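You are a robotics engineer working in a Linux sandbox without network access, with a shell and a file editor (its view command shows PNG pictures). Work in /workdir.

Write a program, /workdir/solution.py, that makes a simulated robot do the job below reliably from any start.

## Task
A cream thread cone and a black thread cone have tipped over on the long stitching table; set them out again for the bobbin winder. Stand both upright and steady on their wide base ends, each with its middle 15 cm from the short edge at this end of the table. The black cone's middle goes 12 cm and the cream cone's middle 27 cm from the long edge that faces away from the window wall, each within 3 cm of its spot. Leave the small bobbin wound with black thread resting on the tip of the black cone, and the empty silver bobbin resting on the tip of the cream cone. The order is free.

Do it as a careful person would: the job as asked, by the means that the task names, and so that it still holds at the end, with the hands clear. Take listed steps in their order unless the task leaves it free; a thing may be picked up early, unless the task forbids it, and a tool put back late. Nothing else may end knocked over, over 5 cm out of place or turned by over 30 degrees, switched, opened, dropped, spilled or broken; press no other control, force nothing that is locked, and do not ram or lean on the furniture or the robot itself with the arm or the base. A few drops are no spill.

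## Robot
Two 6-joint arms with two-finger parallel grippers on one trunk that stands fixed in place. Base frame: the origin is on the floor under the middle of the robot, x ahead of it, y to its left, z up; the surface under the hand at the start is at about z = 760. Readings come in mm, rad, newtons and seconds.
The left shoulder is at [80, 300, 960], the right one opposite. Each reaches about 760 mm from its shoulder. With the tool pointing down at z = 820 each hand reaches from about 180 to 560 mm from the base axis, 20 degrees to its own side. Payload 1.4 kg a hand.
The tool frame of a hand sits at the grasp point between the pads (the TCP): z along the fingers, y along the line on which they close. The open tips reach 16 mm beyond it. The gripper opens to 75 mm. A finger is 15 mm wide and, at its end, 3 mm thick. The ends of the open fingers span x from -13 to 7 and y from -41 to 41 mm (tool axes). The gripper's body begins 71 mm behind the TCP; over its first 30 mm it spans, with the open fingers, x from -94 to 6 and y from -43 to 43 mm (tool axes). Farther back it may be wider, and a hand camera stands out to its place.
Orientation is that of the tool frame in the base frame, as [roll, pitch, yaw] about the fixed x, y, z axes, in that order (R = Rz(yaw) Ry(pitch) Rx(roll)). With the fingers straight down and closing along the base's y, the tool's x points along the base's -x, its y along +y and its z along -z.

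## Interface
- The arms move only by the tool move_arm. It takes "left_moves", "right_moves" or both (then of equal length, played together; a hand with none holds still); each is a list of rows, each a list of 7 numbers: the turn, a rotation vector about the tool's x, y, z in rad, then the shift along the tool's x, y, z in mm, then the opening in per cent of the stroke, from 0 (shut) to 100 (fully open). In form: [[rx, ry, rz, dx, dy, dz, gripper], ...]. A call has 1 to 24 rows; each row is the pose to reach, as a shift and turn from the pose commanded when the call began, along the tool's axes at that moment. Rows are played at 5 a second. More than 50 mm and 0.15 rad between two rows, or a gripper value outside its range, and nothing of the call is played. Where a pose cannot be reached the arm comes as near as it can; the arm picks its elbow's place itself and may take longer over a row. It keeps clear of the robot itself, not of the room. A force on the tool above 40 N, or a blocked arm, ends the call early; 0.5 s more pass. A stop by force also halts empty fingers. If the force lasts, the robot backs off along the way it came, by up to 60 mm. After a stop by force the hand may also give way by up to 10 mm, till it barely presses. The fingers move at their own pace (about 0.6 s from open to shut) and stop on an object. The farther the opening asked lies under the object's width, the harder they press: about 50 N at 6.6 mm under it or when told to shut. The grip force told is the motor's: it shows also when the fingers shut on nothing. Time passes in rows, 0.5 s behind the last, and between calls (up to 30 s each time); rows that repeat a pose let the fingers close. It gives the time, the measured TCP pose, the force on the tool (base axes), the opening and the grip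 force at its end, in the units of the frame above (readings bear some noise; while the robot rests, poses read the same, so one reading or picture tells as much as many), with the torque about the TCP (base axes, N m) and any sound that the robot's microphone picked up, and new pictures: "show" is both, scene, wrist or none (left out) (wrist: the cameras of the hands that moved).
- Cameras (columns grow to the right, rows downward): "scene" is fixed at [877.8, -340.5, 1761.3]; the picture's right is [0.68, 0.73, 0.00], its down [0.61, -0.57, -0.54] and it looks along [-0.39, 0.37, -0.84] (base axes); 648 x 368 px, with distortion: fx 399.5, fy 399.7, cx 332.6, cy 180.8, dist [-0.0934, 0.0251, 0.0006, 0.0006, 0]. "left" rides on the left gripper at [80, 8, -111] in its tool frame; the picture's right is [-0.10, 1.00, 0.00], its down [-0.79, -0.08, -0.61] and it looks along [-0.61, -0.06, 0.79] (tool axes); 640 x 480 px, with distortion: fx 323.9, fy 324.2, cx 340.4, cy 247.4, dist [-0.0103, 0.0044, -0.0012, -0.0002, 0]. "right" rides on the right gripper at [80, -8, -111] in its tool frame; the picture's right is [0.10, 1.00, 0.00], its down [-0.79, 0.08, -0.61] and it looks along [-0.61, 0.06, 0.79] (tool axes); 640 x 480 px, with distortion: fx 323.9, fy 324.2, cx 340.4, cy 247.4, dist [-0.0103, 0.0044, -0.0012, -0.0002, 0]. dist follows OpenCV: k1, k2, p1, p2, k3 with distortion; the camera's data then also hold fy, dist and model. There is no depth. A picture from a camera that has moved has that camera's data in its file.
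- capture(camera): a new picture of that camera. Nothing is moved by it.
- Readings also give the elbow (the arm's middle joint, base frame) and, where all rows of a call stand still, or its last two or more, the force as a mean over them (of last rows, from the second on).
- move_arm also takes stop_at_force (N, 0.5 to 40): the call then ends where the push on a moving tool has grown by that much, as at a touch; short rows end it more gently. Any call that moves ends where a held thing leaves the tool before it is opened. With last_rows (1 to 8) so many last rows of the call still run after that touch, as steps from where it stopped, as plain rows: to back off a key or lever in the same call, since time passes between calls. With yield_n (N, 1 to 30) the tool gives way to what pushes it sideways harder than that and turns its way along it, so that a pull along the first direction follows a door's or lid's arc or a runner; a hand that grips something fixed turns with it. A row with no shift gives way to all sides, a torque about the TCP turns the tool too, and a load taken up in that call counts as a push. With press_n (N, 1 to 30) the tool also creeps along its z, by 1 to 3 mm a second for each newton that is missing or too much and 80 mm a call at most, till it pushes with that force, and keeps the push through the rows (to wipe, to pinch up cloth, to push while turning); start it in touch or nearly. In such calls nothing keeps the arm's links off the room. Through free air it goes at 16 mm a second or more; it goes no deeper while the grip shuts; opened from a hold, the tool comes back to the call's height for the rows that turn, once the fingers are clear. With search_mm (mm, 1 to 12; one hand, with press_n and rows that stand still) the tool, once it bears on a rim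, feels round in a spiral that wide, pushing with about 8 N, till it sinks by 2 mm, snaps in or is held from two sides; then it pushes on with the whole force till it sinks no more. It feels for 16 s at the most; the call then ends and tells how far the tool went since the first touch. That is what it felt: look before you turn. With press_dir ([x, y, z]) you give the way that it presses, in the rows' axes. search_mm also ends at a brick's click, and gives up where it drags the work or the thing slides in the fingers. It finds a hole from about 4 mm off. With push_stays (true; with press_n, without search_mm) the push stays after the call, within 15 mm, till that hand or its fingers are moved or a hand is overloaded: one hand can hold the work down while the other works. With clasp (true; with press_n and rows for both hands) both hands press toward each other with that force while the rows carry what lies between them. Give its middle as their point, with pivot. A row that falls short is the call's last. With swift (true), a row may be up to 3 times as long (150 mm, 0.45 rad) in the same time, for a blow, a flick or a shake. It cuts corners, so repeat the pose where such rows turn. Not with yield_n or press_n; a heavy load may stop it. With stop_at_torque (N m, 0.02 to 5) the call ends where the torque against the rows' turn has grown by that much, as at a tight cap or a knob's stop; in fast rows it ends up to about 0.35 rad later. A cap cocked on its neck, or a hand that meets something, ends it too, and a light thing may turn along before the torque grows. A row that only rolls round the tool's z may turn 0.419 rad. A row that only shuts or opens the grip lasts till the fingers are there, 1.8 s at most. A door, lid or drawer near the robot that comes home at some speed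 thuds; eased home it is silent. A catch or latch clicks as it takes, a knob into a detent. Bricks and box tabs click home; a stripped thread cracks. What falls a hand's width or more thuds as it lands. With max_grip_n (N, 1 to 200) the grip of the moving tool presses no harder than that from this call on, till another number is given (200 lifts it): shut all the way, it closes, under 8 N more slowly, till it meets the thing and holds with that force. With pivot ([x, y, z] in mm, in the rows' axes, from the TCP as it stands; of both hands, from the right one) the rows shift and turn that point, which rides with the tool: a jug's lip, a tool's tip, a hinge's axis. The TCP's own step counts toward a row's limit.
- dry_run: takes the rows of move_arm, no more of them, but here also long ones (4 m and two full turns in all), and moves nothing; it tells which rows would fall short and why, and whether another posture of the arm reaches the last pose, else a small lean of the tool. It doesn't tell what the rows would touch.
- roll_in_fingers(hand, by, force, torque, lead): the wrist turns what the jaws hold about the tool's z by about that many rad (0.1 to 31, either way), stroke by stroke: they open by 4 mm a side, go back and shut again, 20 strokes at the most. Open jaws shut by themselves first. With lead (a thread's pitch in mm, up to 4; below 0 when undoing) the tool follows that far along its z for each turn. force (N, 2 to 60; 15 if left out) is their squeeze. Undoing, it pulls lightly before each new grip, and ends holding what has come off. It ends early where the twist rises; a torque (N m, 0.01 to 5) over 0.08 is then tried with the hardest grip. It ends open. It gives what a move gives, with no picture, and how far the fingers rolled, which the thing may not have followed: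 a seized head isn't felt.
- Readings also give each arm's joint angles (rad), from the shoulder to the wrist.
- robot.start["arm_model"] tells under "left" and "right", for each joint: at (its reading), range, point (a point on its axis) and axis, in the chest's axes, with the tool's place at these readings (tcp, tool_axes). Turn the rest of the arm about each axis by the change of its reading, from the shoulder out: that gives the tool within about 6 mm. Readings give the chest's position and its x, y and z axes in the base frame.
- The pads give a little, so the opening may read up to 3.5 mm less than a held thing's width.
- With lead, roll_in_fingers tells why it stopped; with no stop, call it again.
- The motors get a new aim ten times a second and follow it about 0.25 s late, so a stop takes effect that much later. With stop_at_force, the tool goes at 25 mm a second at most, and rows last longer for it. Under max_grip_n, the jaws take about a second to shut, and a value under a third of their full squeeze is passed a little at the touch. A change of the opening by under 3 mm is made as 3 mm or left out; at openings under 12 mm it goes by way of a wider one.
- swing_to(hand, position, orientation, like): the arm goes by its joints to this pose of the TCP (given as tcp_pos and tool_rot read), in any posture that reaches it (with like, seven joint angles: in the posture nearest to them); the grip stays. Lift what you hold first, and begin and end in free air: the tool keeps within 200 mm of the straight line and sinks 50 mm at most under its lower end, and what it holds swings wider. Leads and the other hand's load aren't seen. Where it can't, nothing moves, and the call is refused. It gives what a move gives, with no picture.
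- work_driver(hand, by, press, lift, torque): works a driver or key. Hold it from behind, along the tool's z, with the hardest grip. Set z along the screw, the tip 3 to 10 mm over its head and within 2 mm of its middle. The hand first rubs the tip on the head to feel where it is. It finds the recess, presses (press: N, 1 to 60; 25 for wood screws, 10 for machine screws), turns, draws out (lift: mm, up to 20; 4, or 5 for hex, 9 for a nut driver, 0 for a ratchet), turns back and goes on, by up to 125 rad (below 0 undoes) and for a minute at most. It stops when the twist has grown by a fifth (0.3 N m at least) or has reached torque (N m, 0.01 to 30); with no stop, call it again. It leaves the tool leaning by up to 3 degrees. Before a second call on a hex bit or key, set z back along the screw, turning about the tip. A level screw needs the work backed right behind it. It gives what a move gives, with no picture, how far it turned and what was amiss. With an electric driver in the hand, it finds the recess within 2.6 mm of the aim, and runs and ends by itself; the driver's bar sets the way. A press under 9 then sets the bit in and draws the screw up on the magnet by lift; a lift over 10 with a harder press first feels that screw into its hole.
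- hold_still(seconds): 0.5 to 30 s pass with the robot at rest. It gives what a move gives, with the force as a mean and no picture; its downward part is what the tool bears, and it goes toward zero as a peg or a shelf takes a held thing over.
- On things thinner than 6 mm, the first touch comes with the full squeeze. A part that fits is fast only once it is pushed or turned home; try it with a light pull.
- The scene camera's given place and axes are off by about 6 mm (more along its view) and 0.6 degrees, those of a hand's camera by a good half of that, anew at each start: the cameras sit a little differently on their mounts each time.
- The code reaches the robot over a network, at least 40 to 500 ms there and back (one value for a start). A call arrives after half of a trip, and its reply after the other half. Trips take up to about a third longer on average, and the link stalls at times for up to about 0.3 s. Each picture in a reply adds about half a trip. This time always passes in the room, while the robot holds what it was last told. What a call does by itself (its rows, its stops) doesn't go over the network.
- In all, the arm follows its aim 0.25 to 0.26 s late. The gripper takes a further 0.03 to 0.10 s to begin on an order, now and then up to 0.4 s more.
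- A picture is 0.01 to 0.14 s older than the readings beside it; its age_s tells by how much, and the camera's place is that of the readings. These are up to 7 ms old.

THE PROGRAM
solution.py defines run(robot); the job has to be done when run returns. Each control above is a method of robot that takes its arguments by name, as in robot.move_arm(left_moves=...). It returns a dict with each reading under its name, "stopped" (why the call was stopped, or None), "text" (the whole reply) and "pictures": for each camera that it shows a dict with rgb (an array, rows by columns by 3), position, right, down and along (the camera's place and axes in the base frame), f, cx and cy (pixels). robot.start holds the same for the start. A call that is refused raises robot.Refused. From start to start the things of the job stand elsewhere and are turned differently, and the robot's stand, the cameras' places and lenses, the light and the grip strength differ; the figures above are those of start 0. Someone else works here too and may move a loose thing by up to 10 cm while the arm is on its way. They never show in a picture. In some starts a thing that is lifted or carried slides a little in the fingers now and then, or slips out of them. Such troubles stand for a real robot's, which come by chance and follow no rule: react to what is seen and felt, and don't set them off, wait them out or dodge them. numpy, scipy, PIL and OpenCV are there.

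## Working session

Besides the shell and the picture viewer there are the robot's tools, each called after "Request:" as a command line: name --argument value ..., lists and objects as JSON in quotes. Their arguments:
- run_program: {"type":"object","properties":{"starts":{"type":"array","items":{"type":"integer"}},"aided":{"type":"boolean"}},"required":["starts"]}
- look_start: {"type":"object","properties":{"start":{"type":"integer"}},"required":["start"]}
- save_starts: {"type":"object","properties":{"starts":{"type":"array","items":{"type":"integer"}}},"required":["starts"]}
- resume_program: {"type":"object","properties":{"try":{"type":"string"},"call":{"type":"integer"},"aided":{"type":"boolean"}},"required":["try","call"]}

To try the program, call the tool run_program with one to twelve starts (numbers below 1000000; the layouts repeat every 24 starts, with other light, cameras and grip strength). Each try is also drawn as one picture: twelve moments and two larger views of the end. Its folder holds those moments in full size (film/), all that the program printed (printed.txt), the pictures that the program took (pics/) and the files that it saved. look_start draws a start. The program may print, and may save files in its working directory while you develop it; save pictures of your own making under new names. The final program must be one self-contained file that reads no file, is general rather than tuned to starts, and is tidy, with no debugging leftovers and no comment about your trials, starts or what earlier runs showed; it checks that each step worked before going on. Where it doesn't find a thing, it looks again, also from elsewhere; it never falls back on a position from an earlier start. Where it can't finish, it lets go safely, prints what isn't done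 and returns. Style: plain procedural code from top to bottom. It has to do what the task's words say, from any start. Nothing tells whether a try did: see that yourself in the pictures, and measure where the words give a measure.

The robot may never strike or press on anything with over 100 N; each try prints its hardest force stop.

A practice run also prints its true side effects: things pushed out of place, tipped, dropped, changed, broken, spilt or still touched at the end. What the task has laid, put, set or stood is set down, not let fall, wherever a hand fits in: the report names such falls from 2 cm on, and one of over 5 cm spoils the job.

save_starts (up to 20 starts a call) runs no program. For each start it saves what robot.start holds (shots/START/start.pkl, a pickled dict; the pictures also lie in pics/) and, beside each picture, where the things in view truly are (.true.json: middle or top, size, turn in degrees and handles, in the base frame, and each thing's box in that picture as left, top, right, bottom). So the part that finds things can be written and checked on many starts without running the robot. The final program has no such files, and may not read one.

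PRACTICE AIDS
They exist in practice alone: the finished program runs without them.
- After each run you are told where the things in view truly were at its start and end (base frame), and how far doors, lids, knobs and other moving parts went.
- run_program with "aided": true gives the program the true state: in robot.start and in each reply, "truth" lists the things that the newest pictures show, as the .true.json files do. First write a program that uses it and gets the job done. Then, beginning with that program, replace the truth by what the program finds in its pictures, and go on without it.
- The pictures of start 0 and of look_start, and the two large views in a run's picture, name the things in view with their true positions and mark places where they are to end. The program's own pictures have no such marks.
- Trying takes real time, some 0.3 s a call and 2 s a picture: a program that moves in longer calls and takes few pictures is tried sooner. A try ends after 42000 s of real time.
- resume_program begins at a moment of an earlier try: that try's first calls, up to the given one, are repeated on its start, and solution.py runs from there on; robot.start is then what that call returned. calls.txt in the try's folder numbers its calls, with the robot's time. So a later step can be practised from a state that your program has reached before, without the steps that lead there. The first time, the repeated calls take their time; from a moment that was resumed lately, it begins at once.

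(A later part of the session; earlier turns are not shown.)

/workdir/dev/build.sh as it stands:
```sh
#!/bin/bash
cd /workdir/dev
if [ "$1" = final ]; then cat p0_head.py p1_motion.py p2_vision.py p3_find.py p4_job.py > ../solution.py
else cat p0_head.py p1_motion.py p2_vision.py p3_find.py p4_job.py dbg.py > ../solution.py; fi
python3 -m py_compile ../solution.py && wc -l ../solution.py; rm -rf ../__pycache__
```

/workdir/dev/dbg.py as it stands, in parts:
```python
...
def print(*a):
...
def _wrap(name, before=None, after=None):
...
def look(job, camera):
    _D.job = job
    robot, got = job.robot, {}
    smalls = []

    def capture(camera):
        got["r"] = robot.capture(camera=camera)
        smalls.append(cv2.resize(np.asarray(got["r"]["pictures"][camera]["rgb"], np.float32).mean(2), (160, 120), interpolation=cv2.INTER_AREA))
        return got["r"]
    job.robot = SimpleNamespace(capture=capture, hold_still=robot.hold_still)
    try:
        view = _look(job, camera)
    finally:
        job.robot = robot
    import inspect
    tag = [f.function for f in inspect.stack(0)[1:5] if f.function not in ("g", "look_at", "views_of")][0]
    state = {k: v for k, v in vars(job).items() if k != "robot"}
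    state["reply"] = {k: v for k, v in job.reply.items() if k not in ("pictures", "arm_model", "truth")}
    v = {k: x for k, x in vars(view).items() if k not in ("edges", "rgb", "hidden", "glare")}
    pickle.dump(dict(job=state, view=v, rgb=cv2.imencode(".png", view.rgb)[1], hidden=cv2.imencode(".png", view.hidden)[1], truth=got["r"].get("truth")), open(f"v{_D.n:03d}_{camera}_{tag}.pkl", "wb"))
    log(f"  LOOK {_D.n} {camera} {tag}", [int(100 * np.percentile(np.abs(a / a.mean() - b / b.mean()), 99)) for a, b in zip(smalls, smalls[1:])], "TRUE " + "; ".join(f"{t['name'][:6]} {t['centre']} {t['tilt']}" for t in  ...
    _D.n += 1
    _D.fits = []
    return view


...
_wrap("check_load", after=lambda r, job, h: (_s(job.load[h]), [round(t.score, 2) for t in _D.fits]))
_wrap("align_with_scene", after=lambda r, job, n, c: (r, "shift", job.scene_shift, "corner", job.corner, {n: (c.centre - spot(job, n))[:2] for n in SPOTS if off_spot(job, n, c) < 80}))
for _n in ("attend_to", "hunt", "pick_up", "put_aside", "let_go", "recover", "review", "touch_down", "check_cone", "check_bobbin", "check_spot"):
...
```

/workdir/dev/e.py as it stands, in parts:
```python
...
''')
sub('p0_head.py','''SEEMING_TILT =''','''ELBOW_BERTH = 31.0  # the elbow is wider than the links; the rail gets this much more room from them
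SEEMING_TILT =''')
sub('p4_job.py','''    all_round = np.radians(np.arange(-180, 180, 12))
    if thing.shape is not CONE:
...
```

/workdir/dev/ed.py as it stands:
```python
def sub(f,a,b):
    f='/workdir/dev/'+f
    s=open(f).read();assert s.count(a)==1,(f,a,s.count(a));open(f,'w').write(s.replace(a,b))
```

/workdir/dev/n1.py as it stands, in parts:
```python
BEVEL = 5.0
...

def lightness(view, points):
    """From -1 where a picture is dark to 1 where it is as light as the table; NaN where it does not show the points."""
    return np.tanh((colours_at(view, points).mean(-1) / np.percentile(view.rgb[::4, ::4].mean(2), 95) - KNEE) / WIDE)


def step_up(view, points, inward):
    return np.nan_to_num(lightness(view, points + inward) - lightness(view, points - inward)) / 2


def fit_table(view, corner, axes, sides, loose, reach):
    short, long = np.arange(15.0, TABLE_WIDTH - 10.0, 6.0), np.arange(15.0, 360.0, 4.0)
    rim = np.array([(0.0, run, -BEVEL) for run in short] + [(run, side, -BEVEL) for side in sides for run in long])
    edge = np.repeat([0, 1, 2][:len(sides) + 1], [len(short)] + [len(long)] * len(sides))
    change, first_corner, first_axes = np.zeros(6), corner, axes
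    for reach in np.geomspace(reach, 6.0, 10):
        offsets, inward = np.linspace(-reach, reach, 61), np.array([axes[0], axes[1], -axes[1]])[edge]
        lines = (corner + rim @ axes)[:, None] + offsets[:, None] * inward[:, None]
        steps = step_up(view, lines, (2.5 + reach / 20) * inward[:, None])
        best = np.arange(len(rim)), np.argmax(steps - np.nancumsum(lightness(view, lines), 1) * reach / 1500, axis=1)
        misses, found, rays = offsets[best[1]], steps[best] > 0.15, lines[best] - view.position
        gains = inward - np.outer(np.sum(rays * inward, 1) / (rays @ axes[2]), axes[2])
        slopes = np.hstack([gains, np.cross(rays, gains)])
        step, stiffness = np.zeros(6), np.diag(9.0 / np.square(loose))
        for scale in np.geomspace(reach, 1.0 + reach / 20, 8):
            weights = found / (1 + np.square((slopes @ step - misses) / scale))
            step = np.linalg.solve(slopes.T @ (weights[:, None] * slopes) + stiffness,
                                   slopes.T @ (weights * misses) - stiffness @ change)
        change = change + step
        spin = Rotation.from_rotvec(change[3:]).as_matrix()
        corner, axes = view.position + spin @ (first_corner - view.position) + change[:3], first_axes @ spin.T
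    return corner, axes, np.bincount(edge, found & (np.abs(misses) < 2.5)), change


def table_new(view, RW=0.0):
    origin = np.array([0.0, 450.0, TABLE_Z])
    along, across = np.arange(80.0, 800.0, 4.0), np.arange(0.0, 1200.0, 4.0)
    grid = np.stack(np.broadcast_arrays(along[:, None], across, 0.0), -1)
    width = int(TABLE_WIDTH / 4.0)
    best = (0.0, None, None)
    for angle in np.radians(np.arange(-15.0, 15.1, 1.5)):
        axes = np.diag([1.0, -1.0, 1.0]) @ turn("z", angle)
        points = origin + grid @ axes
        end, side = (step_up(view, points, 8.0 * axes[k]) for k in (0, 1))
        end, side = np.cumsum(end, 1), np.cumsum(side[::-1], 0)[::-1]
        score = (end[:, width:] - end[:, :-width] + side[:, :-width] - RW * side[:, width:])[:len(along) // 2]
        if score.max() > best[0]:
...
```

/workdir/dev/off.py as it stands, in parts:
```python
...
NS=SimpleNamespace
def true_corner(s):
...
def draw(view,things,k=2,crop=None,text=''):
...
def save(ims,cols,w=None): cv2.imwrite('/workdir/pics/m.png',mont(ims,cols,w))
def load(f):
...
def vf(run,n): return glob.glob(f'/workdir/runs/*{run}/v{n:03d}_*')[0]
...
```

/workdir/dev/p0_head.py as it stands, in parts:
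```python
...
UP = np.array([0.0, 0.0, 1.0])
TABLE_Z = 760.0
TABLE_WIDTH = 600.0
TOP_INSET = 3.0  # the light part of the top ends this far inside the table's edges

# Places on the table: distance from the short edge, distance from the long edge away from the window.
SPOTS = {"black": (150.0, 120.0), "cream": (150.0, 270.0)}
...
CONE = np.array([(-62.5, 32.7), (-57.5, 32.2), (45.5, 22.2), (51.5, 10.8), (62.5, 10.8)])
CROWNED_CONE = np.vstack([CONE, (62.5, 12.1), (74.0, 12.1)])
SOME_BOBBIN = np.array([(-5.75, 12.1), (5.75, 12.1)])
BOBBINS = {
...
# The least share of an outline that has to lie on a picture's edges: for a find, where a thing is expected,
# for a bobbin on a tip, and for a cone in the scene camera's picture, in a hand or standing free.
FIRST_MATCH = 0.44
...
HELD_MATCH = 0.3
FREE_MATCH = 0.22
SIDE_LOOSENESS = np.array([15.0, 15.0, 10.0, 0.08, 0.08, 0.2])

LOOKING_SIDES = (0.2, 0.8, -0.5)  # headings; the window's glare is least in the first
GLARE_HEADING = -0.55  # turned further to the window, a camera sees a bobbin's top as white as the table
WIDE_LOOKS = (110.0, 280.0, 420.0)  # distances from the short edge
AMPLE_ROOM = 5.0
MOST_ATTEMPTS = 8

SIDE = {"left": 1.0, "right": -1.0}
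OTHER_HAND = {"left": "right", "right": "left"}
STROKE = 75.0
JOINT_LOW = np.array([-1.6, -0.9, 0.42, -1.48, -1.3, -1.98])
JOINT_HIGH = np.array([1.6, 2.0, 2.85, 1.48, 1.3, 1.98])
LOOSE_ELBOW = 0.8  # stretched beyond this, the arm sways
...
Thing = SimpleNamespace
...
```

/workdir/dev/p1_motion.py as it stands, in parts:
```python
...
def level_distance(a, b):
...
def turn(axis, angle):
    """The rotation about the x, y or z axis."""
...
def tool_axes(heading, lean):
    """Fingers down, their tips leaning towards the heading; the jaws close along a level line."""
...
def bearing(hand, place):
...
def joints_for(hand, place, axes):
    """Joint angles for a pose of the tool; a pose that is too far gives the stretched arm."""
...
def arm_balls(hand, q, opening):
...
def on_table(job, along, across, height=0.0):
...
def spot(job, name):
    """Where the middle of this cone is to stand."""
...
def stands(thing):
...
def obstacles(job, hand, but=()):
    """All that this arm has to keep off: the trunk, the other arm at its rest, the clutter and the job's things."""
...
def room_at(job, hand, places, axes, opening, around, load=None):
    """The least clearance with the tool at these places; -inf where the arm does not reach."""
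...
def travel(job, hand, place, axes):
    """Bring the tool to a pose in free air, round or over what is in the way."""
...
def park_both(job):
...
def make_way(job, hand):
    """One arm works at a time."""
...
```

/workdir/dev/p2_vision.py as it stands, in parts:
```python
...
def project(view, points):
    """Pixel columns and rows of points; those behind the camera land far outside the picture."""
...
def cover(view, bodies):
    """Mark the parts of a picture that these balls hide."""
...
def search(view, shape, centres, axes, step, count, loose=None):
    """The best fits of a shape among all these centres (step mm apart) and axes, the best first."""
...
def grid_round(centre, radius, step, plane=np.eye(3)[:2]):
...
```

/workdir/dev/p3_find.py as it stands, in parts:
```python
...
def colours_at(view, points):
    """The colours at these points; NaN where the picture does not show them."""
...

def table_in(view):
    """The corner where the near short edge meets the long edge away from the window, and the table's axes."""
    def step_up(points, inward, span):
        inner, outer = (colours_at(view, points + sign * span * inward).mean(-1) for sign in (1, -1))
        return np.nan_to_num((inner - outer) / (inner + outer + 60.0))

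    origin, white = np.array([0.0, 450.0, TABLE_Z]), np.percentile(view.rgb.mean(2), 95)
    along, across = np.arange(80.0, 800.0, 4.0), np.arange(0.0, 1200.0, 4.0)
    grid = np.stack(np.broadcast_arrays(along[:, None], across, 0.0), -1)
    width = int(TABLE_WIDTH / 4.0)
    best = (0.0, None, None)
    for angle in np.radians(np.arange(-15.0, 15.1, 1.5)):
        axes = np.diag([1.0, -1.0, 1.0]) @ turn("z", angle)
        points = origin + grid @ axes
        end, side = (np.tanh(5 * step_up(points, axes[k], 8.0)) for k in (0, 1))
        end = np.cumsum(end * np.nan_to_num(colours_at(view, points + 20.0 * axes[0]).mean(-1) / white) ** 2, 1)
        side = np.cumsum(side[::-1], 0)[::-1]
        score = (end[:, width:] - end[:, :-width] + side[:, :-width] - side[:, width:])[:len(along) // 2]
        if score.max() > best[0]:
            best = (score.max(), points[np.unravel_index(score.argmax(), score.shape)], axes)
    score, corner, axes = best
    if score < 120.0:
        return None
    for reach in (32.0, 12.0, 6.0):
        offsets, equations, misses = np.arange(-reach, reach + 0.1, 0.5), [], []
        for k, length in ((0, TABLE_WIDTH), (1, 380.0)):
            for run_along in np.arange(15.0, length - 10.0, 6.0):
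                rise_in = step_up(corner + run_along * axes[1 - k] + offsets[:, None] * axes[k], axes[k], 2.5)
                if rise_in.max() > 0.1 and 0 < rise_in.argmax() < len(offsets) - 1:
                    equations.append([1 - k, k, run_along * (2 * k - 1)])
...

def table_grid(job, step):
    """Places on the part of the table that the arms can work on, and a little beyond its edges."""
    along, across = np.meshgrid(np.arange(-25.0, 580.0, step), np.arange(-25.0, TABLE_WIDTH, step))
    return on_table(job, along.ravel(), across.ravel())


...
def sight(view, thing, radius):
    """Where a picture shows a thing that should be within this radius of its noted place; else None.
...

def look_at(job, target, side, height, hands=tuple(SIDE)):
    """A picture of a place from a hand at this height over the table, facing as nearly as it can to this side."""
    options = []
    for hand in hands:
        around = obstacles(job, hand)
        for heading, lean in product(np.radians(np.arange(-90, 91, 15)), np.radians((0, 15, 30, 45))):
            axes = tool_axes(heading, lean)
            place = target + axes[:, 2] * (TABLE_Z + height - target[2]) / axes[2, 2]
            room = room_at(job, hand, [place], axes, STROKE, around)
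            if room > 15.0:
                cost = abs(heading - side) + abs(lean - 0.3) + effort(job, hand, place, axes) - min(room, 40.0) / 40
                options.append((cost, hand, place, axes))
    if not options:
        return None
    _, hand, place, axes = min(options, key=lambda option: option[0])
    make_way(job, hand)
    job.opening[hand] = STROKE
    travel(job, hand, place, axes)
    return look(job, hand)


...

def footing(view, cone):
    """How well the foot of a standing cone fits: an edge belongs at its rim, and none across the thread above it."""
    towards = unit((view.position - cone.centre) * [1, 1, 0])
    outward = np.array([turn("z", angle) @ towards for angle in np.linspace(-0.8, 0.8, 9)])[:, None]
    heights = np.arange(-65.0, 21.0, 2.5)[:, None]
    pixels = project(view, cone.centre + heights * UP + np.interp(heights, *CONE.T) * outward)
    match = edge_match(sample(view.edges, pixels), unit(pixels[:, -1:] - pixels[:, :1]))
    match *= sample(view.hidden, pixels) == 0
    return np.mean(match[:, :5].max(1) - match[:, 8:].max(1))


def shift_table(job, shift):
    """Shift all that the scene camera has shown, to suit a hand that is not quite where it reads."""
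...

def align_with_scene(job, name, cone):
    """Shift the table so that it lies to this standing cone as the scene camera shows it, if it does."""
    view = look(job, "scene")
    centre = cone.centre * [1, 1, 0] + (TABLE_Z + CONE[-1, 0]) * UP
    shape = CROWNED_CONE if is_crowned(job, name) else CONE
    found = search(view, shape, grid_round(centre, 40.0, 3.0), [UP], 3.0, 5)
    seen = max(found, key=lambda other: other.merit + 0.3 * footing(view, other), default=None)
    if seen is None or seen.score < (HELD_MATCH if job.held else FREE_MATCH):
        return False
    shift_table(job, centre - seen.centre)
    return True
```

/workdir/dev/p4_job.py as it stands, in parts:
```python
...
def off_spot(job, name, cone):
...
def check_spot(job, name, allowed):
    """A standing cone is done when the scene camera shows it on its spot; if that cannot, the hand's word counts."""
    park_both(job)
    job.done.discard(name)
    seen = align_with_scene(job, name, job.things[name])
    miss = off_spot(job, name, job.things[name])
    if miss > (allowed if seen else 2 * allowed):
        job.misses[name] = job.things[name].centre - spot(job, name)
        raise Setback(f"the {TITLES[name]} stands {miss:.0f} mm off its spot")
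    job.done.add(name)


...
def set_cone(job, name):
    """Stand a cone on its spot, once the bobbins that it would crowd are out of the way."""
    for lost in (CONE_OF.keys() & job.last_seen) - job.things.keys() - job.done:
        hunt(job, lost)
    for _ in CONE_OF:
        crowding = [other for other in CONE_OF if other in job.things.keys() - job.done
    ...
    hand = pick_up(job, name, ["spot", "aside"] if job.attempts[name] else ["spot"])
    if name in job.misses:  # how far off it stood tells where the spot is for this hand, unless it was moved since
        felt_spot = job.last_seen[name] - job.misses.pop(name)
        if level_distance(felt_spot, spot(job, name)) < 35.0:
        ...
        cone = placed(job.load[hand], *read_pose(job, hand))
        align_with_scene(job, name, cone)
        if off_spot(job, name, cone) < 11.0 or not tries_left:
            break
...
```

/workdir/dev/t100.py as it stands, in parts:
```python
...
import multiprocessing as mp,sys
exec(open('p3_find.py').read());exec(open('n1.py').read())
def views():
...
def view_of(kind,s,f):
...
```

```bash
cd /workdir/dev; export OMP_NUM_THREADS=1 OPENBLAS_NUM_THREADS=1
python3 - <<'EOF'
from ed import sub
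sub('p0_head.py','''TOP_INSET = 3.0  # the light part of the top ends this far inside the table's edges
''','''BEVEL = 5.0  # of the table's edges
TOP_INSET = 3.0  # to the scene camera, the light part of the top ends this far inside the edges
''')
sub('p0_head.py','''CROWNED_CONE = np.vstack([CONE, (62.5, 12.1), (74.0, 12.1)])
''','')
sub('p0_head.py','''# for a bobbin on a tip, and for a cone in the scene camera's picture, in a hand or standing free.''','''# for a bobbin on a tip, and for a held cone in the scene camera's picture.''')
sub('p0_head.py','''FREE_MATCH = 0.22
SIDE_LOOSENESS = np.array([15.0, 15.0, 10.0, 0.08, 0.08, 0.2])
''','''SIDE_LOOSENESS = np.array([15.0, 15.0, 10.0, 0.08, 0.08, 0.2])
TABLE_LOOSENESS = np.array([25.0, 25.0, 12.0, 0.1, 0.1, 0.1])
SCENE_ERROR = 45.0  # the scene camera and a hand do not disagree by more
''')
sub('p0_head.py','''WIDE_LOOKS = (110.0, 280.0, 420.0)  # distances from the short edge
''','''WIDE_LOOKS = (110.0, 280.0, 420.0)  # distances from the short edge
OVERVIEWS = ((0.35, 250.0), (0.25, 200.0), (0.42, 290.0))  # the hand's lean, its camera's distance from the long edge
''')
sub('p0_head.py','''STROKE = 75.0
''','''STROKE = 75.0
CAMERA_IN_TOOL = np.array([80.0, 0.0, -111.0])
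''')
sub('p3_find.py','''        score = (end[:, width:] - end[:, :-width] + side[:, :-width] - side[:, width:])[:len(along) // 2]
''','''        far_side = 0.5 * side[:, width:]  # it counts less, since the rail may look like it
        score = (end[:, width:] - end[:, :-width] + side[:, :-width] - far_side)[:len(along) // 2]
''')
sub('p3_find.py','score < 120.0','score < 80.0')
sub('p3_find.py','''def table_grid(job, step):''','''def lightness(view, points):
    """From -1 where a picture is dark to 1 where it is as light as the table; NaN where it does not show the points."""
    return np.tanh(4.0 * (colours_at(view, points).mean(-1) / np.percentile(view.rgb[::4, ::4].mean(2), 95) - 0.6))


def set_right(job, view):
    """Shift and turn a hand's view till the table's three edges lie where it shows them; gives whether they do."""
    short, long = np.arange(15.0, TABLE_WIDTH - 10.0, 6.0), np.arange(15.0, 360.0, 4.0)
    rim = np.vstack([on_table(job, *edge, -BEVEL) for edge in ((0.0, short), (long, 0.0), (long, TABLE_WIDTH))])
    edge = np.repeat([0, 1, 2], [len(short), len(long), len(long)])
    inward = (job.table_axes[[0, 1, 1]] * [[1.0], [1.0], [-1.0]])[edge]
    position, axes, change, stiffness = view.position, view.axes, np.zeros(6), np.diag(9.0 / TABLE_LOOSENESS ** 2)
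    for reach in np.geomspace(140.0, 6.0, 10):
        offsets, span = np.linspace(-reach, reach, 61), (2.5 + reach / 20) * inward[:, None]
        lines = rim[:, None] + offsets[:, None] * inward[:, None]
        steps = np.nan_to_num(lightness(view, lines + span) - lightness(view, lines - span))
        light_outside = np.nancumsum(lightness(view, lines), axis=1) * reach / 750
        best = np.arange(len(rim)), np.argmax(steps - light_outside, axis=1)
        misses, found, rays = offsets[best[1]], steps[best] > 0.3, lines[best] - view.position
        gains = np.outer(np.sum(rays * inward, axis=1) / rays[:, 2], UP) - inward
        slopes, step = np.hstack([gains, np.cross(rays, gains)]), np.zeros(6)
        for scale in np.geomspace(reach, 1.0 + reach / 20, 8):
            weights = found / (1 + np.square((slopes @ step - misses) / scale))
            step = np.linalg.solve(slopes.T @ (weights[:, None] * slopes) + stiffness,
                                   slopes.T @ (weights * misses) - stiffness @ change)
        change = change + step
        view.position, view.axes = position + change[:3], Rotation.from_rotvec(change[3:]).apply(axes)
    view.hand = None  # its place no longer hangs on the hand's readings
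    return np.bincount(edge, found & (np.abs(misses) < 2.5)).min() >= 35


def table_grid(job, step):''')
sub('p3_find.py','''def footing(view, cone):''','''def overviews(job):
    """Pictures of the table's whole end, one by one, from a hand as high as it gets, set right by the table's edges."""
    for lean, across in OVERVIEWS:
        axes = tool_axes(0.0, lean)
        for height, hand in product(np.arange(400.0, 290.0, -10.0), SIDE):
            place = on_table(job, -height * np.tan(lean + 0.13), across, height) - axes @ CAMERA_IN_TOOL
            if room_at(job, hand, [place], axes, STROKE, obstacles(job, hand)) > 15.0:
                view = look_from(job, hand, place, axes)
                if set_right(job, view):
                    yield view
                break


def footing(view, cone):''')
sub('p3_find.py','''    _, hand, place, axes = min(options, key=lambda option: option[0])
    make_way(job, hand)
    job.opening[hand] = STROKE
    travel(job, hand, place, axes)
    return look(job, hand)
''','''    return look_from(job, *min(options, key=lambda option: option[0])[1:])
''')
sub('p3_find.py','''def look_at(job, target''','''def look_from(job, hand, place, axes):
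    make_way(job, hand)
    job.opening[hand] = STROKE
    travel(job, hand, place, axes)
    return look(job, hand)


def look_at(job, target''')
s=open('p3_find.py').read()
s=s[:s.index('def align_with_scene')]+'''def upright(cone):
    """This cone as it would stand on the table."""
    return Thing(shape=CONE, centre=cone.centre * [1, 1, 0] + (TABLE_Z + CONE[-1, 0]) * UP, axis=UP)


def align_with_scene(job, cone):
    """Shift the table so that it lies to this held cone as the scene camera shows it, if that is plausible."""
    view, centre = look(job, "scene"), upright(cone).centre
    found = search(view, CONE, grid_round(centre, 40.0, 3.0), [UP], 3.0, 5)
    seen = max(found, key=lambda other: other.merit + 0.3 * footing(view, other), default=None)
    if seen and seen.score > HELD_MATCH and level_distance(job.scene_shift + centre, seen.centre) < SCENE_ERROR:
        shift_table(job, centre - seen.centre)


def align_with_overview(job, cone):
    """Shift the table so that it lies to this standing cone as one picture of both shows; gives whether one does."""
    for view in overviews(job):
        seen = sight(view, upright(cone), 70.0)
        if seen is not None:
            shift_table(job, cone.centre - seen.centre)
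            return True
    return False
'''
open('p3_find.py','w').write(s)
sub('p4_job.py','''    """A standing cone is done when the scene camera shows it on its spot; if that cannot, the hand's word counts."""
    park_both(job)
    job.done.discard(name)
    seen = align_with_scene(job, name, job.things[name])
''','''    """A standing cone is done when an overview shows it on its spot; if none shows it, the hand's word counts."""
    job.done.discard(name)
    seen = align_with_overview(job, job.things[name])
''')
sub('p4_job.py','''    if name in job.misses:  # how far off it stood tells where the spot is for this hand, unless it was moved since
''','''    stood_off = name in job.misses
    if stood_off:  # how far off it stood tells where the spot is for this hand, unless it was moved since
''')
sub('p4_job.py','''        align_with_scene(job, name, cone)
''','''        if not stood_off:
            align_with_scene(job, cone)
''')
sub('dbg.py','''_wrap("align_with_scene", after=lambda r, job, n, c:''','''_wrap("set_right", after=lambda r, job, v: (r, v.position))
for _n in ("align_with_scene", "align_with_overview"):
  _wrap(_n, after=lambda r, job, c:''')
sub('dbg.py','''("g", "look_at", "views_of")][0]''','''("g", "look_at", "look_from", "views_of")][0]''')
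sub('dbg.py','inspect.stack(0)[1:5]','inspect.stack(0)[1:7]')
EOF
awk 'length>120' p*.py
cat > t101.py <<'EOF'
from t100 import *
exec(open('p3_find.py').read())
def one(a):
    (kind,s),f=a;v=view_of(kind,s,f);c=true_corner(s);t=table_in(v)
    return None if t is None else np.r_[(t[0]-c)[:2],np.degrees(t[1][0,1])]
if __name__=='__main__':
    for f in sorted(glob.glob('/workdir/runs/030_*/v*right*')):
        job,v,T=load(f);tc=true_corner(int(f.split('start')[1][:3]));ok=set_right(job,v);out=[]
        for t in T:
            p=np.array(t['centre'],float)
            if 'bobbin' in t['name'] and p[0]<tc[0]+280:
                p=on_table(job,*((p-tc)*[1,-1,1]));b=sight(v,Thing(shape=SOME_BOBBIN,centre=p,axis=UP),20.)
                if b is not None: out.append((b.centre-p)[:2])
        print(ok,*out,end='; ')
    print()
    N=mp.Pool(2).map(one,views());R=pickle.load(open('/tmp/R.pkl','rb'))
    for r,n in zip(R,N):
        if r[2] is None or n is None or np.abs(r[2]-n).max()>2: print(r[:3],n)
EOF
time python3 t101.py
```

```text
True [-0.4  1.3]; True [-0.2  1.5]; True [-0.6 -0.2]; True; True; True; True; True; True; True [-1.4 -0.1] [0.2 0.4]; True [-3.5  3.1] [-3.   2.1]; True [-2.4 -0.4] [-0.6 -0.4]; True; True; True; True [-0.9  1.8] [-0.3  0.9]; True [-0.7  1.4] [0.4 1.1]; True [-1.4  0.9] [-0.5 -0.1]; True [-1.3  1.9] [0.  0.9]; True [-0.8  2.4] [-0.4  2. ]; True [-2.1  0.8] [-0.2 -0.5]; True [-3.  2.] [-0.6  1.1]; True [-2.5  3.1]; True [-4.4  1.6] [-0.8 -0.2]; True [-0.8  0.7] [0.6 0. ]; True [0.4 1.3] [0.9 0.6]; True [-1.5  0.7] [-0.  -0.2]; True; True; True; 
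('parked', 317, None) [-6.4  2.   0.1]
('start', 26, array([-10.4, -30.2,  -0.2])) [-10.7 -86.2  -0.1]
('start', 28, array([19.9,  0.9, -0.1])) None
('start', 39, None) [-19.8 -64.5   2.1]
('start', 410, None) [  0.  -77.9   0.4]
('start', 415, None) [-10.3  21.4   0.3]
real	2m6.320s
user	3m53.436s
sys	0m0.260s
```

```bash
cd /workdir/dev; export OMP_NUM_THREADS=1 OPENBLAS_NUM_THREADS=1
python3 - <<'EOF'
s=open('p3_find.py').read()
a,b=s.index('def table_in(view)'),s.index('def lightness')
s=s[:a]+'''def step_up(view, points, inward):
    """How much lighter a picture is a step inward of these points than outward; 0 where it does not show them."""
    inner, outer = (colours_at(view, points + sign * inward).mean(-1) for sign in (1, -1))
    return np.nan_to_num((inner - outer) / (inner + outer + 60.0))


def rough_table_in(view):
    """The corner where the near short edge meets the long edge away from the window, and the table's axes."""
    origin, white = np.array([0.0, 450.0, TABLE_Z]), np.percentile(view.rgb.mean(2), 95)
    along, across = np.arange(80.0, 800.0, 4.0), np.arange(0.0, 1200.0, 4.0)
    grid = np.stack(np.broadcast_arrays(along[:, None], across, 0.0), -1)
    width, options = int(TABLE_WIDTH / 4.0), []
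    for angle in np.radians(np.arange(-15.0, 15.1, 1.5)):
        axes = np.diag([1.0, -1.0, 1.0]) @ turn("z", angle)
        points = origin + grid @ axes
        end, side = (np.tanh(5 * step_up(view, points, 8.0 * axes[k])) for k in (0, 1))
        end = np.cumsum(end * np.nan_to_num(colours_at(view, points + 20.0 * axes[0]).mean(-1) / white) ** 2, 1)
        side = np.cumsum(side[::-1], 0)[::-1]
        window_side = 0.6 * side[:, width:]  # it counts less, since the rail may look like it
        score = (end[:, width:] - end[:, :-width] + side[:, :-width] - window_side)[:len(along) // 2]
        options.append((score.max(), points[np.unravel_index(score.argmax(), score.shape)], axes))
    return max(options, key=lambda option: option[0])[1:]


def table_in(view):
    """The table's corner and axes, fitted to the two edges there; None unless both are plain to see."""
    corner, axes = rough_table_in(view)
    short, long = np.arange(15.0, TABLE_WIDTH - 10.0, 6.0), np.arange(15.0, 370.0, 6.0)
    edge, runs = np.repeat([0, 1], [len(short), len(long)]), np.r_[short, long]
    slopes = np.column_stack([1 - edge, edge, runs * (2 * edge - 1)])
    for reach in (32.0, 12.0, 6.0):
        offsets, inward = np.arange(-reach, reach + 0.1, 0.5), axes[edge, None]
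        rim = corner + runs[:, None] * axes[1 - edge]
        steps = step_up(view, rim[:, None] + offsets[:, None] * inward, 2.5 * inward)
        misses = offsets[steps.argmax(1)]
        weights = found = (steps.max(1) > 0.1) & (np.abs(misses) < reach)
        for _ in range(6):
            shift = np.linalg.lstsq(slopes * weights[:, None], misses * weights, rcond=None)[0]
            weights = found / np.hypot(1, (slopes @ shift - misses) / 1.5)
        corner, axes = corner + shift[:2] @ axes[:2], axes @ turn("z", shift[2])
    shown = np.bincount(edge, np.isfinite(colours_at(view, rim)[:, 0]))
    COUNTS.append((np.bincount(edge, found), shown))
    if np.any(np.bincount(edge, found) < np.maximum(0.6 * shown, 15)):
        return None
    return corner - TOP_INSET * (axes[0] + axes[1]), axes


'''+s[b:]
open('p3_find.py','w').write(s)
EOF
cat > t101.py <<'EOF'
from t100 import *
exec(open('p3_find.py').read())
COUNTS=[]
def one(a):
    (kind,s),f=a;v=view_of(kind,s,f);c=true_corner(s);t=table_in(v)
    return None if t is None else np.r_[(t[0]-c)[:2],np.degrees(t[1][0,1])],COUNTS[-1]
if __name__=='__main__':
    N=mp.Pool(2).map(one,views());R=pickle.load(open('/tmp/R.pkl','rb'))
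    for r,(n,c) in zip(R,N):
        if r[2] is None or n is None or np.abs(r[2]-n).max()>2 or (c[0]<0.8*c[1]).any(): print(r[:3],n,*c)
EOF
time python3 t101.py
```

```text
('parked', 125, array([9.2, 7.5, 0.8])) None [78. 13.] [78. 16.]
('parked', 153, array([-3.5, 12.1,  0. ])) [-3.5 12.1  0. ] [76. 58.] [96. 60.]
('parked', 317, None) [-6.4  2.   0.1] [91. 55.] [96. 60.]
('parked', 321, array([-2.4,  3. , -0.4])) [-2.4  3.  -0.4] [43. 27.] [60. 27.]
('parked', 410, array([-0.6, 12.9,  0.4])) None [83. 13.] [86. 13.]
('start', 1, array([ -0.6, -14.6,  -0. ])) [ -0.6 -14.6  -0. ] [55. 54.] [70. 60.]
('start', 26, array([-10.4, -30.2,  -0.2])) None [86. 13.] [96. 60.]
('start', 28, array([19.9,  0.9, -0.1])) None [77. 13.] [78. 19.]
('start', 39, None) None [70. 12.] [96. 60.]
('start', 406, array([-11.4,  -6.6,  -0.9])) None [75. 13.] [76. 19.]
('start', 410, None) None [80. 16.] [96. 60.]
('start', 411, array([ 7. , -5.3, -0.3])) [ 7.1 -5.2 -0.3] [55. 53.] [69. 60.]
('start', 415, None) [-10.3  21.4   0.3] [69. 55.] [75. 60.]
('start', 424, array([ 9.4, -3.3,  0.6])) [ 9.4 -3.3  0.6] [76. 43.] [96. 48.]
real	1m44.878s
user	3m21.740s
sys	0m1.620s
```

```bash
cd /workdir/dev; export OMP_NUM_THREADS=1 OPENBLAS_NUM_THREADS=1
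python3 - <<'EOF'
from ed import sub
sub('p3_find.py','''    COUNTS.append((np.bincount(edge, found), shown))
''','')
sub('p3_find.py','0.6 * shown, 15','0.6 * shown, 10')
EOF
cat > t102.py <<'EOF'
from off import *
seen={}
for f in glob.glob('/workdir/runs/*/pics/000_scene.json')+glob.glob('/workdir/shots/*/pics/000_scene.json'):
    s=int(f.split('/')[-3].split('start')[-1].split('_')[0]);seen[s]=json.load(open(f))
rows=[]
for s,p in sorted(seen.items()):
  for c in ((250,150),(250,200),(250,100),(200,200),(300,200)):
    v=NS(rgb=np.zeros((368,648,3),np.uint8),position=np.array(p['position'])+np.r_[c-true_corner(s)[:2],0],axes=np.array([p['right'],p['down'],p['along']]),dist=p['dist'],focal=np.array([p['f'],p['fy']]),middle=np.array([p['cx'],p['cy']]))
    out=[]
    for sh in ((0,0),(110,110),(-110,110)):
        v.hidden=np.zeros((368,648),np.uint8)
        for h,d in zip(SIDE,sh):
            pl=np.array([250.,300*SIDE[h],940]);ax=tool_axes(bearing(h,pl),0.)
            cover(v,arm_balls(h,joints_for(h,pl+[0,d,0],ax),75.))
        v.hidden=cv2.dilate(v.hidden,np.ones((5,5),np.uint8))
        long=np.c_[c[0]+np.arange(15,370,6.),np.full(60,c[1]),np.full(60,760.)];short=np.c_[np.full(96,c[0]),c[1]-np.arange(15,590,6.),np.full(96,760.)]
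        out.append(min(np.isfinite(colours_at(v,e)[:,0]).sum() for e in (long,short)))
    if out[0]<22: print(s,c,p['position'],[int(o) for o in out])
print(len(seen))
EOF
python3 t102.py
```

```text
26 (250, 200) [165.3, 435.8, 1769.4] [17, 51, 51]
26 (200, 200) [165.3, 435.8, 1769.4] [3, 44, 51]
39 (250, 150) [101.6, 428.8, 1763.0] [20, 51, 31]
39 (250, 200) [101.6, 428.8, 1763.0] [10, 51, 51]
39 (200, 200) [101.6, 428.8, 1763.0] [0, 36, 48]
173 (250, 200) [184.8, 477.6, 1804.6] [20, 54, 41]
173 (200, 200) [184.8, 477.6, 1804.6] [7, 39, 60]
234 (200, 200) [215.6, 519.5, 1779.9] [11, 32, 60]
410 (250, 150) [103.9, 453.3, 1736.2] [15, 49, 32]
410 (250, 200) [103.9, 453.3, 1736.2] [10, 43, 49]
410 (200, 200) [103.9, 453.3, 1736.2] [0, 27, 49]
424 (200, 200) [275.7, 475.1, 1754.3] [17, 36, 60]
156
```

```bash
cd /workdir/dev; awk 'length>120' p*.py; ./build.sh
```

```text
1753 ../solution.py
```

Request:
run_program --starts '[321,408]' --aided true

```text
start 321: the program ran to its end; ended at 368 s after 253 calls; force stops 0; side effects: none; picture: runs/031_start321/film.png
truly, at the start (base frame, mm): thread cone middle [621.0, -9.0, 786.0], turned 124.0 degrees; thread cone middle [634.0, 67.0, 786.0], turned -90.0 degrees; empty bobbin middle [682.0, -76.0, 766.0], turned -52.0 degrees; bobbin middle [531.0, -12.0, 765.0], turned -51.0 degrees
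truly, at the end (base frame, mm): thread cone middle [397.0, -127.0, 822.0], turned -49.0 degrees; thread cone middle [399.0, 34.0, 822.0], turned -40.0 degrees; empty bobbin middle [395.0, -128.0, 891.0], turned -100.0 degrees; bobbin middle [400.0, 34.0, 890.0], turned -82.0 degrees

start 408: the program ran to its end; ended at 352 s after 257 calls; force stops 0; side effects: none; picture: runs/031_start408/film.png
truly, at the start (base frame, mm): thread cone middle [633.0, -50.0, 787.0], turned -90.0 degrees; thread cone middle [634.0, 65.0, 787.0], turned -90.0 degrees; empty bobbin middle [517.0, -350.0, 766.0], turned -13.0 degrees; bobbin middle [395.0, -58.0, 765.0], turned 120.0 degrees
truly, at the end (base frame, mm): thread cone middle [393.0, -129.0, 822.0], turned -138.0 degrees; thread cone middle [399.0, 28.0, 822.0], turned -10.0 degrees; empty bobbin middle [393.0, -128.0, 891.0], turned -107.0 degrees; bobbin middle [401.0, 29.0, 890.0], turned 90.0 degrees
Setback: the wound bobbin is not where it was.
```

```bash
cd /workdir/dev; export OMP_NUM_THREADS=1 OPENBLAS_NUM_THREADS=1
cat > t103.py <<'EOF'
from off import *
ims=[];E=[]
for f in sorted(glob.glob(f'/workdir/runs/{sys.argv[1]}/v*_overviews*')):
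    job,v,T=load(f);s=int(f.split('start')[1][:3]);tc=true_corner(s);ok=set_right(job,v);out=[];S=[]
    for name in SPOTS:
        if name in job.things and stands(job.things[name]) and off_spot(job,name,job.things[name])<60:
            seen=sight(v,upright(job.things[name]),70.)
            t=min((np.array(t['centre'],float) for t in T if 'cone' in t['name']),key=lambda c:np.linalg.norm(c-spot(job,name)))
            if seen is None: out.append(f'{name} NONE');continue
            e=(job.table_axes@(seen.centre-job.corner)-(t-tc)*[1,-1,1])[:2];S.append(seen);E.append(e)
            out.append(f'{name} {seen.score:.2f} {e}')
    if len(sys.argv)<3 or not ok or 'NONE' in str(out) or any(np.abs(e).max()>4.5 for e in E[-len(S):]) or min(t.score for t in S)<.5:
        print(s,f.split('/')[-1][:10],ok,*out);ims.append(draw(v,S,2,(330,200,360,220),str(s)))
E=np.array(E);print(len(E),E.mean(0),E.std(0),np.abs(E).max(0))
if ims: save(ims[:12],3,520)
EOF
python3 t103.py '031_*'
```

```text
321 v012_right True black NONE
321 v013_right True black NONE
321 v014_right True black 0.42 [ 3.7 -2.5]
321 v023_right True black NONE cream 0.46 [-0.9 -0. ]
321 v060_right True black NONE cream 0.41 [-1.9 -0.8]
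321 v061_right True black NONE cream 0.39 [ 6.3 -4.8]
321 v062_right False black NONE cream NONE
321 v063_right True black NONE cream 0.41 [-1.9  0. ]
408 v024_right False black NONE
408 v025_right True black 0.54 [ 2.9 -2.5]
408 v034_right False black NONE cream NONE
408 v035_right False black NONE cream NONE
408 v036_right True black 0.42 [ 6.6 -3.6] cream 0.48 [-2.3  0.1]
408 v063_right True black 0.48 [ 5.  -2.9] cream 0.42 [-2.5 -0.1]
408 v064_right True black 0.45 [ 3.6 -3. ] cream 0.39 [-2.3 -0.2]
12 [ 1.4 -1.7] [3.5 1.6] [6.6 4.8]
```

View /workdir/pics/m.png

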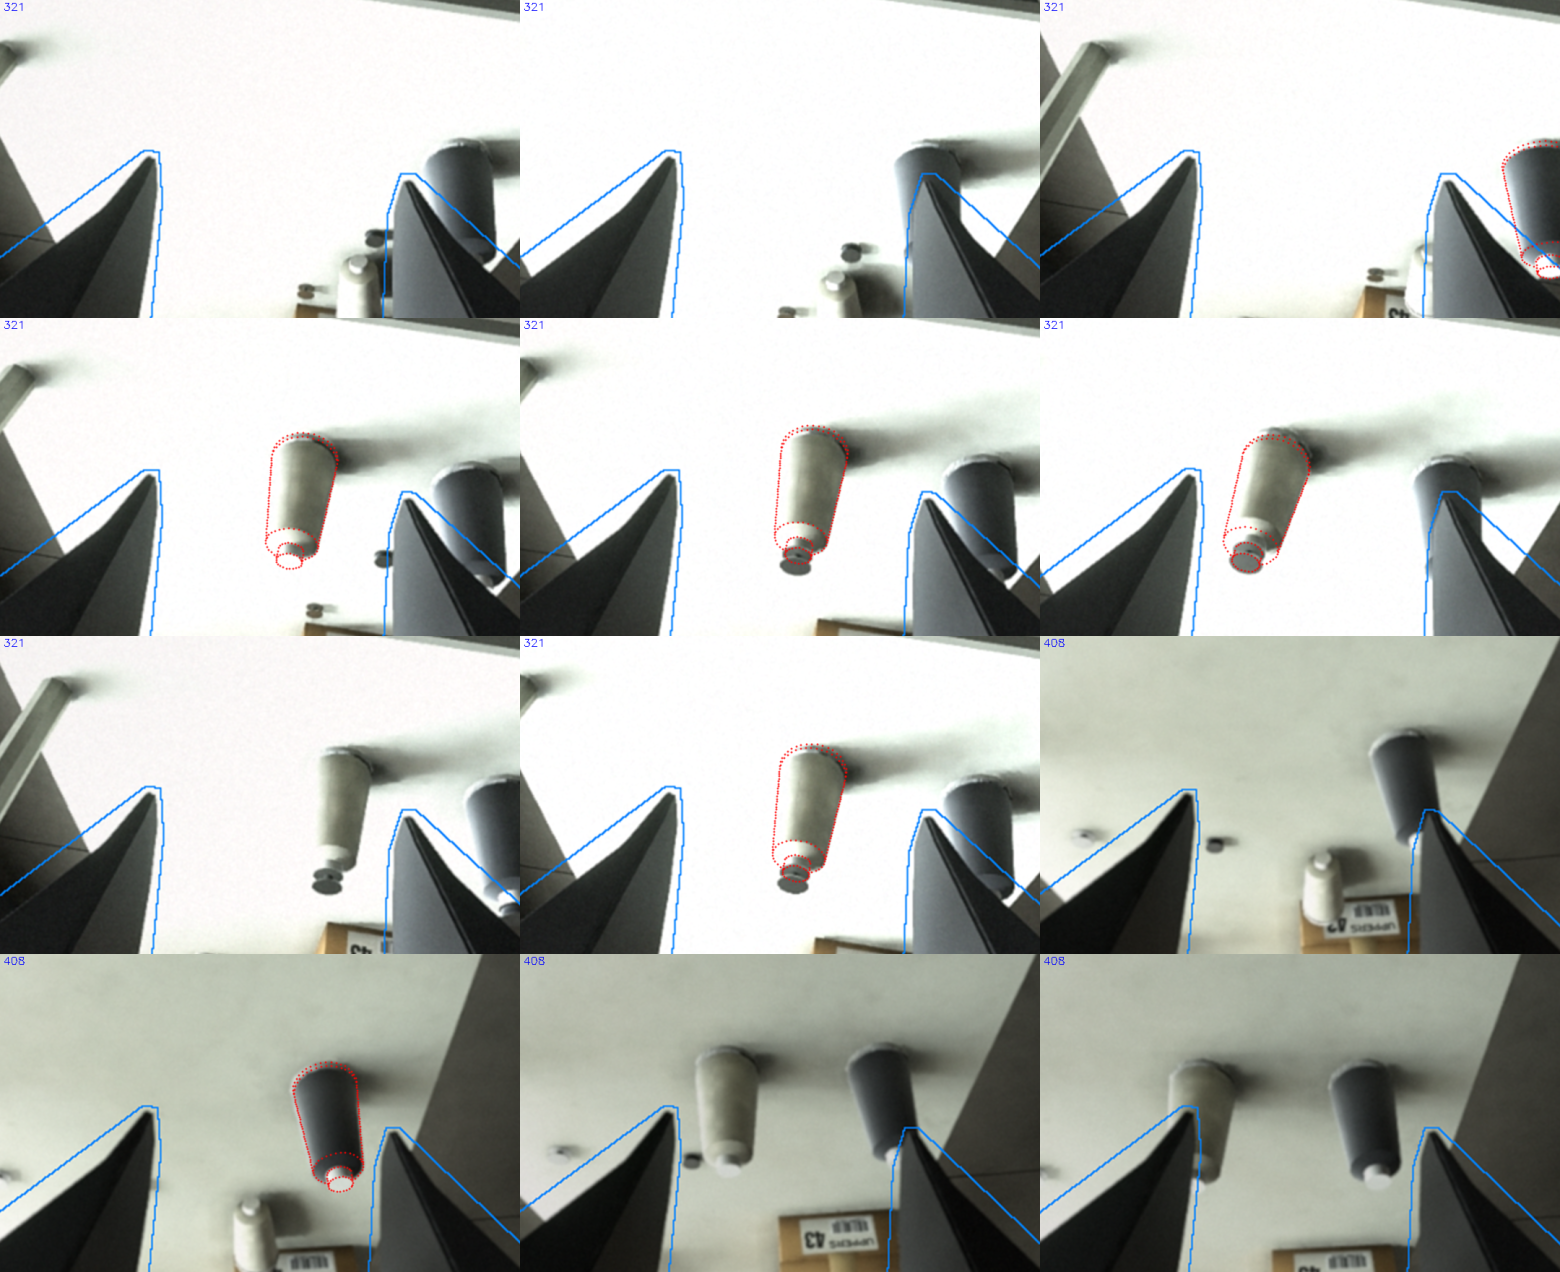

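```bash
cd /workdir/dev; export OMP_NUM_THREADS=1 OPENBLAS_NUM_THREADS=1
cat > t104.py <<'EOF'
from off import *
src=open('p3_find.py').read();src=src[src.index('def lightness'):src.index('def table_grid')]
exec(src.replace("        gains =","        H.append((project(view,lines[best][found]),project(view,rim)))\n        gains =").replace("    view.hand = None","    print(np.bincount(edge, found & (np.abs(misses) < 2.5)),change[:3],np.degrees(change[3:]))\n    view.hand = None"))
ims=[]
for run,n in eval(sys.argv[1]):
    H=[];job,v,T=load(vf(run,n));set_right(job,v)
    im=draw(v,[],1)
    for P,col in ((H[0][1][::3],(0,200,0)),(H[0][0],(0,0,255)),(H[-1][1][::3],(255,0,255))):
        for p in P: cv2.circle(im,tuple(np.round(p).astype(int).tolist()),1,col,-1)
    ims.append(im)
save(ims,2,700)
EOF
python3 t104.py "[('031_start408',24),('031_start408',34),('031_start408',35),('031_start321',62)]"
```

```text
[0. 5. 1.] [-153.8  129.3   20.4] [  2.6 -12.3  -4.4]
[94.  4. 67.] [-161.   -80.3   43.8] [18.3 -9.9  4.2]
[79.  7. 49.] [-22.  216.   45.1] [-2.4  1.1 -8.2]
[84.  3. 71.] [-69.5 -63.5  29.8] [ 1.4 -3.1  3.3]
```

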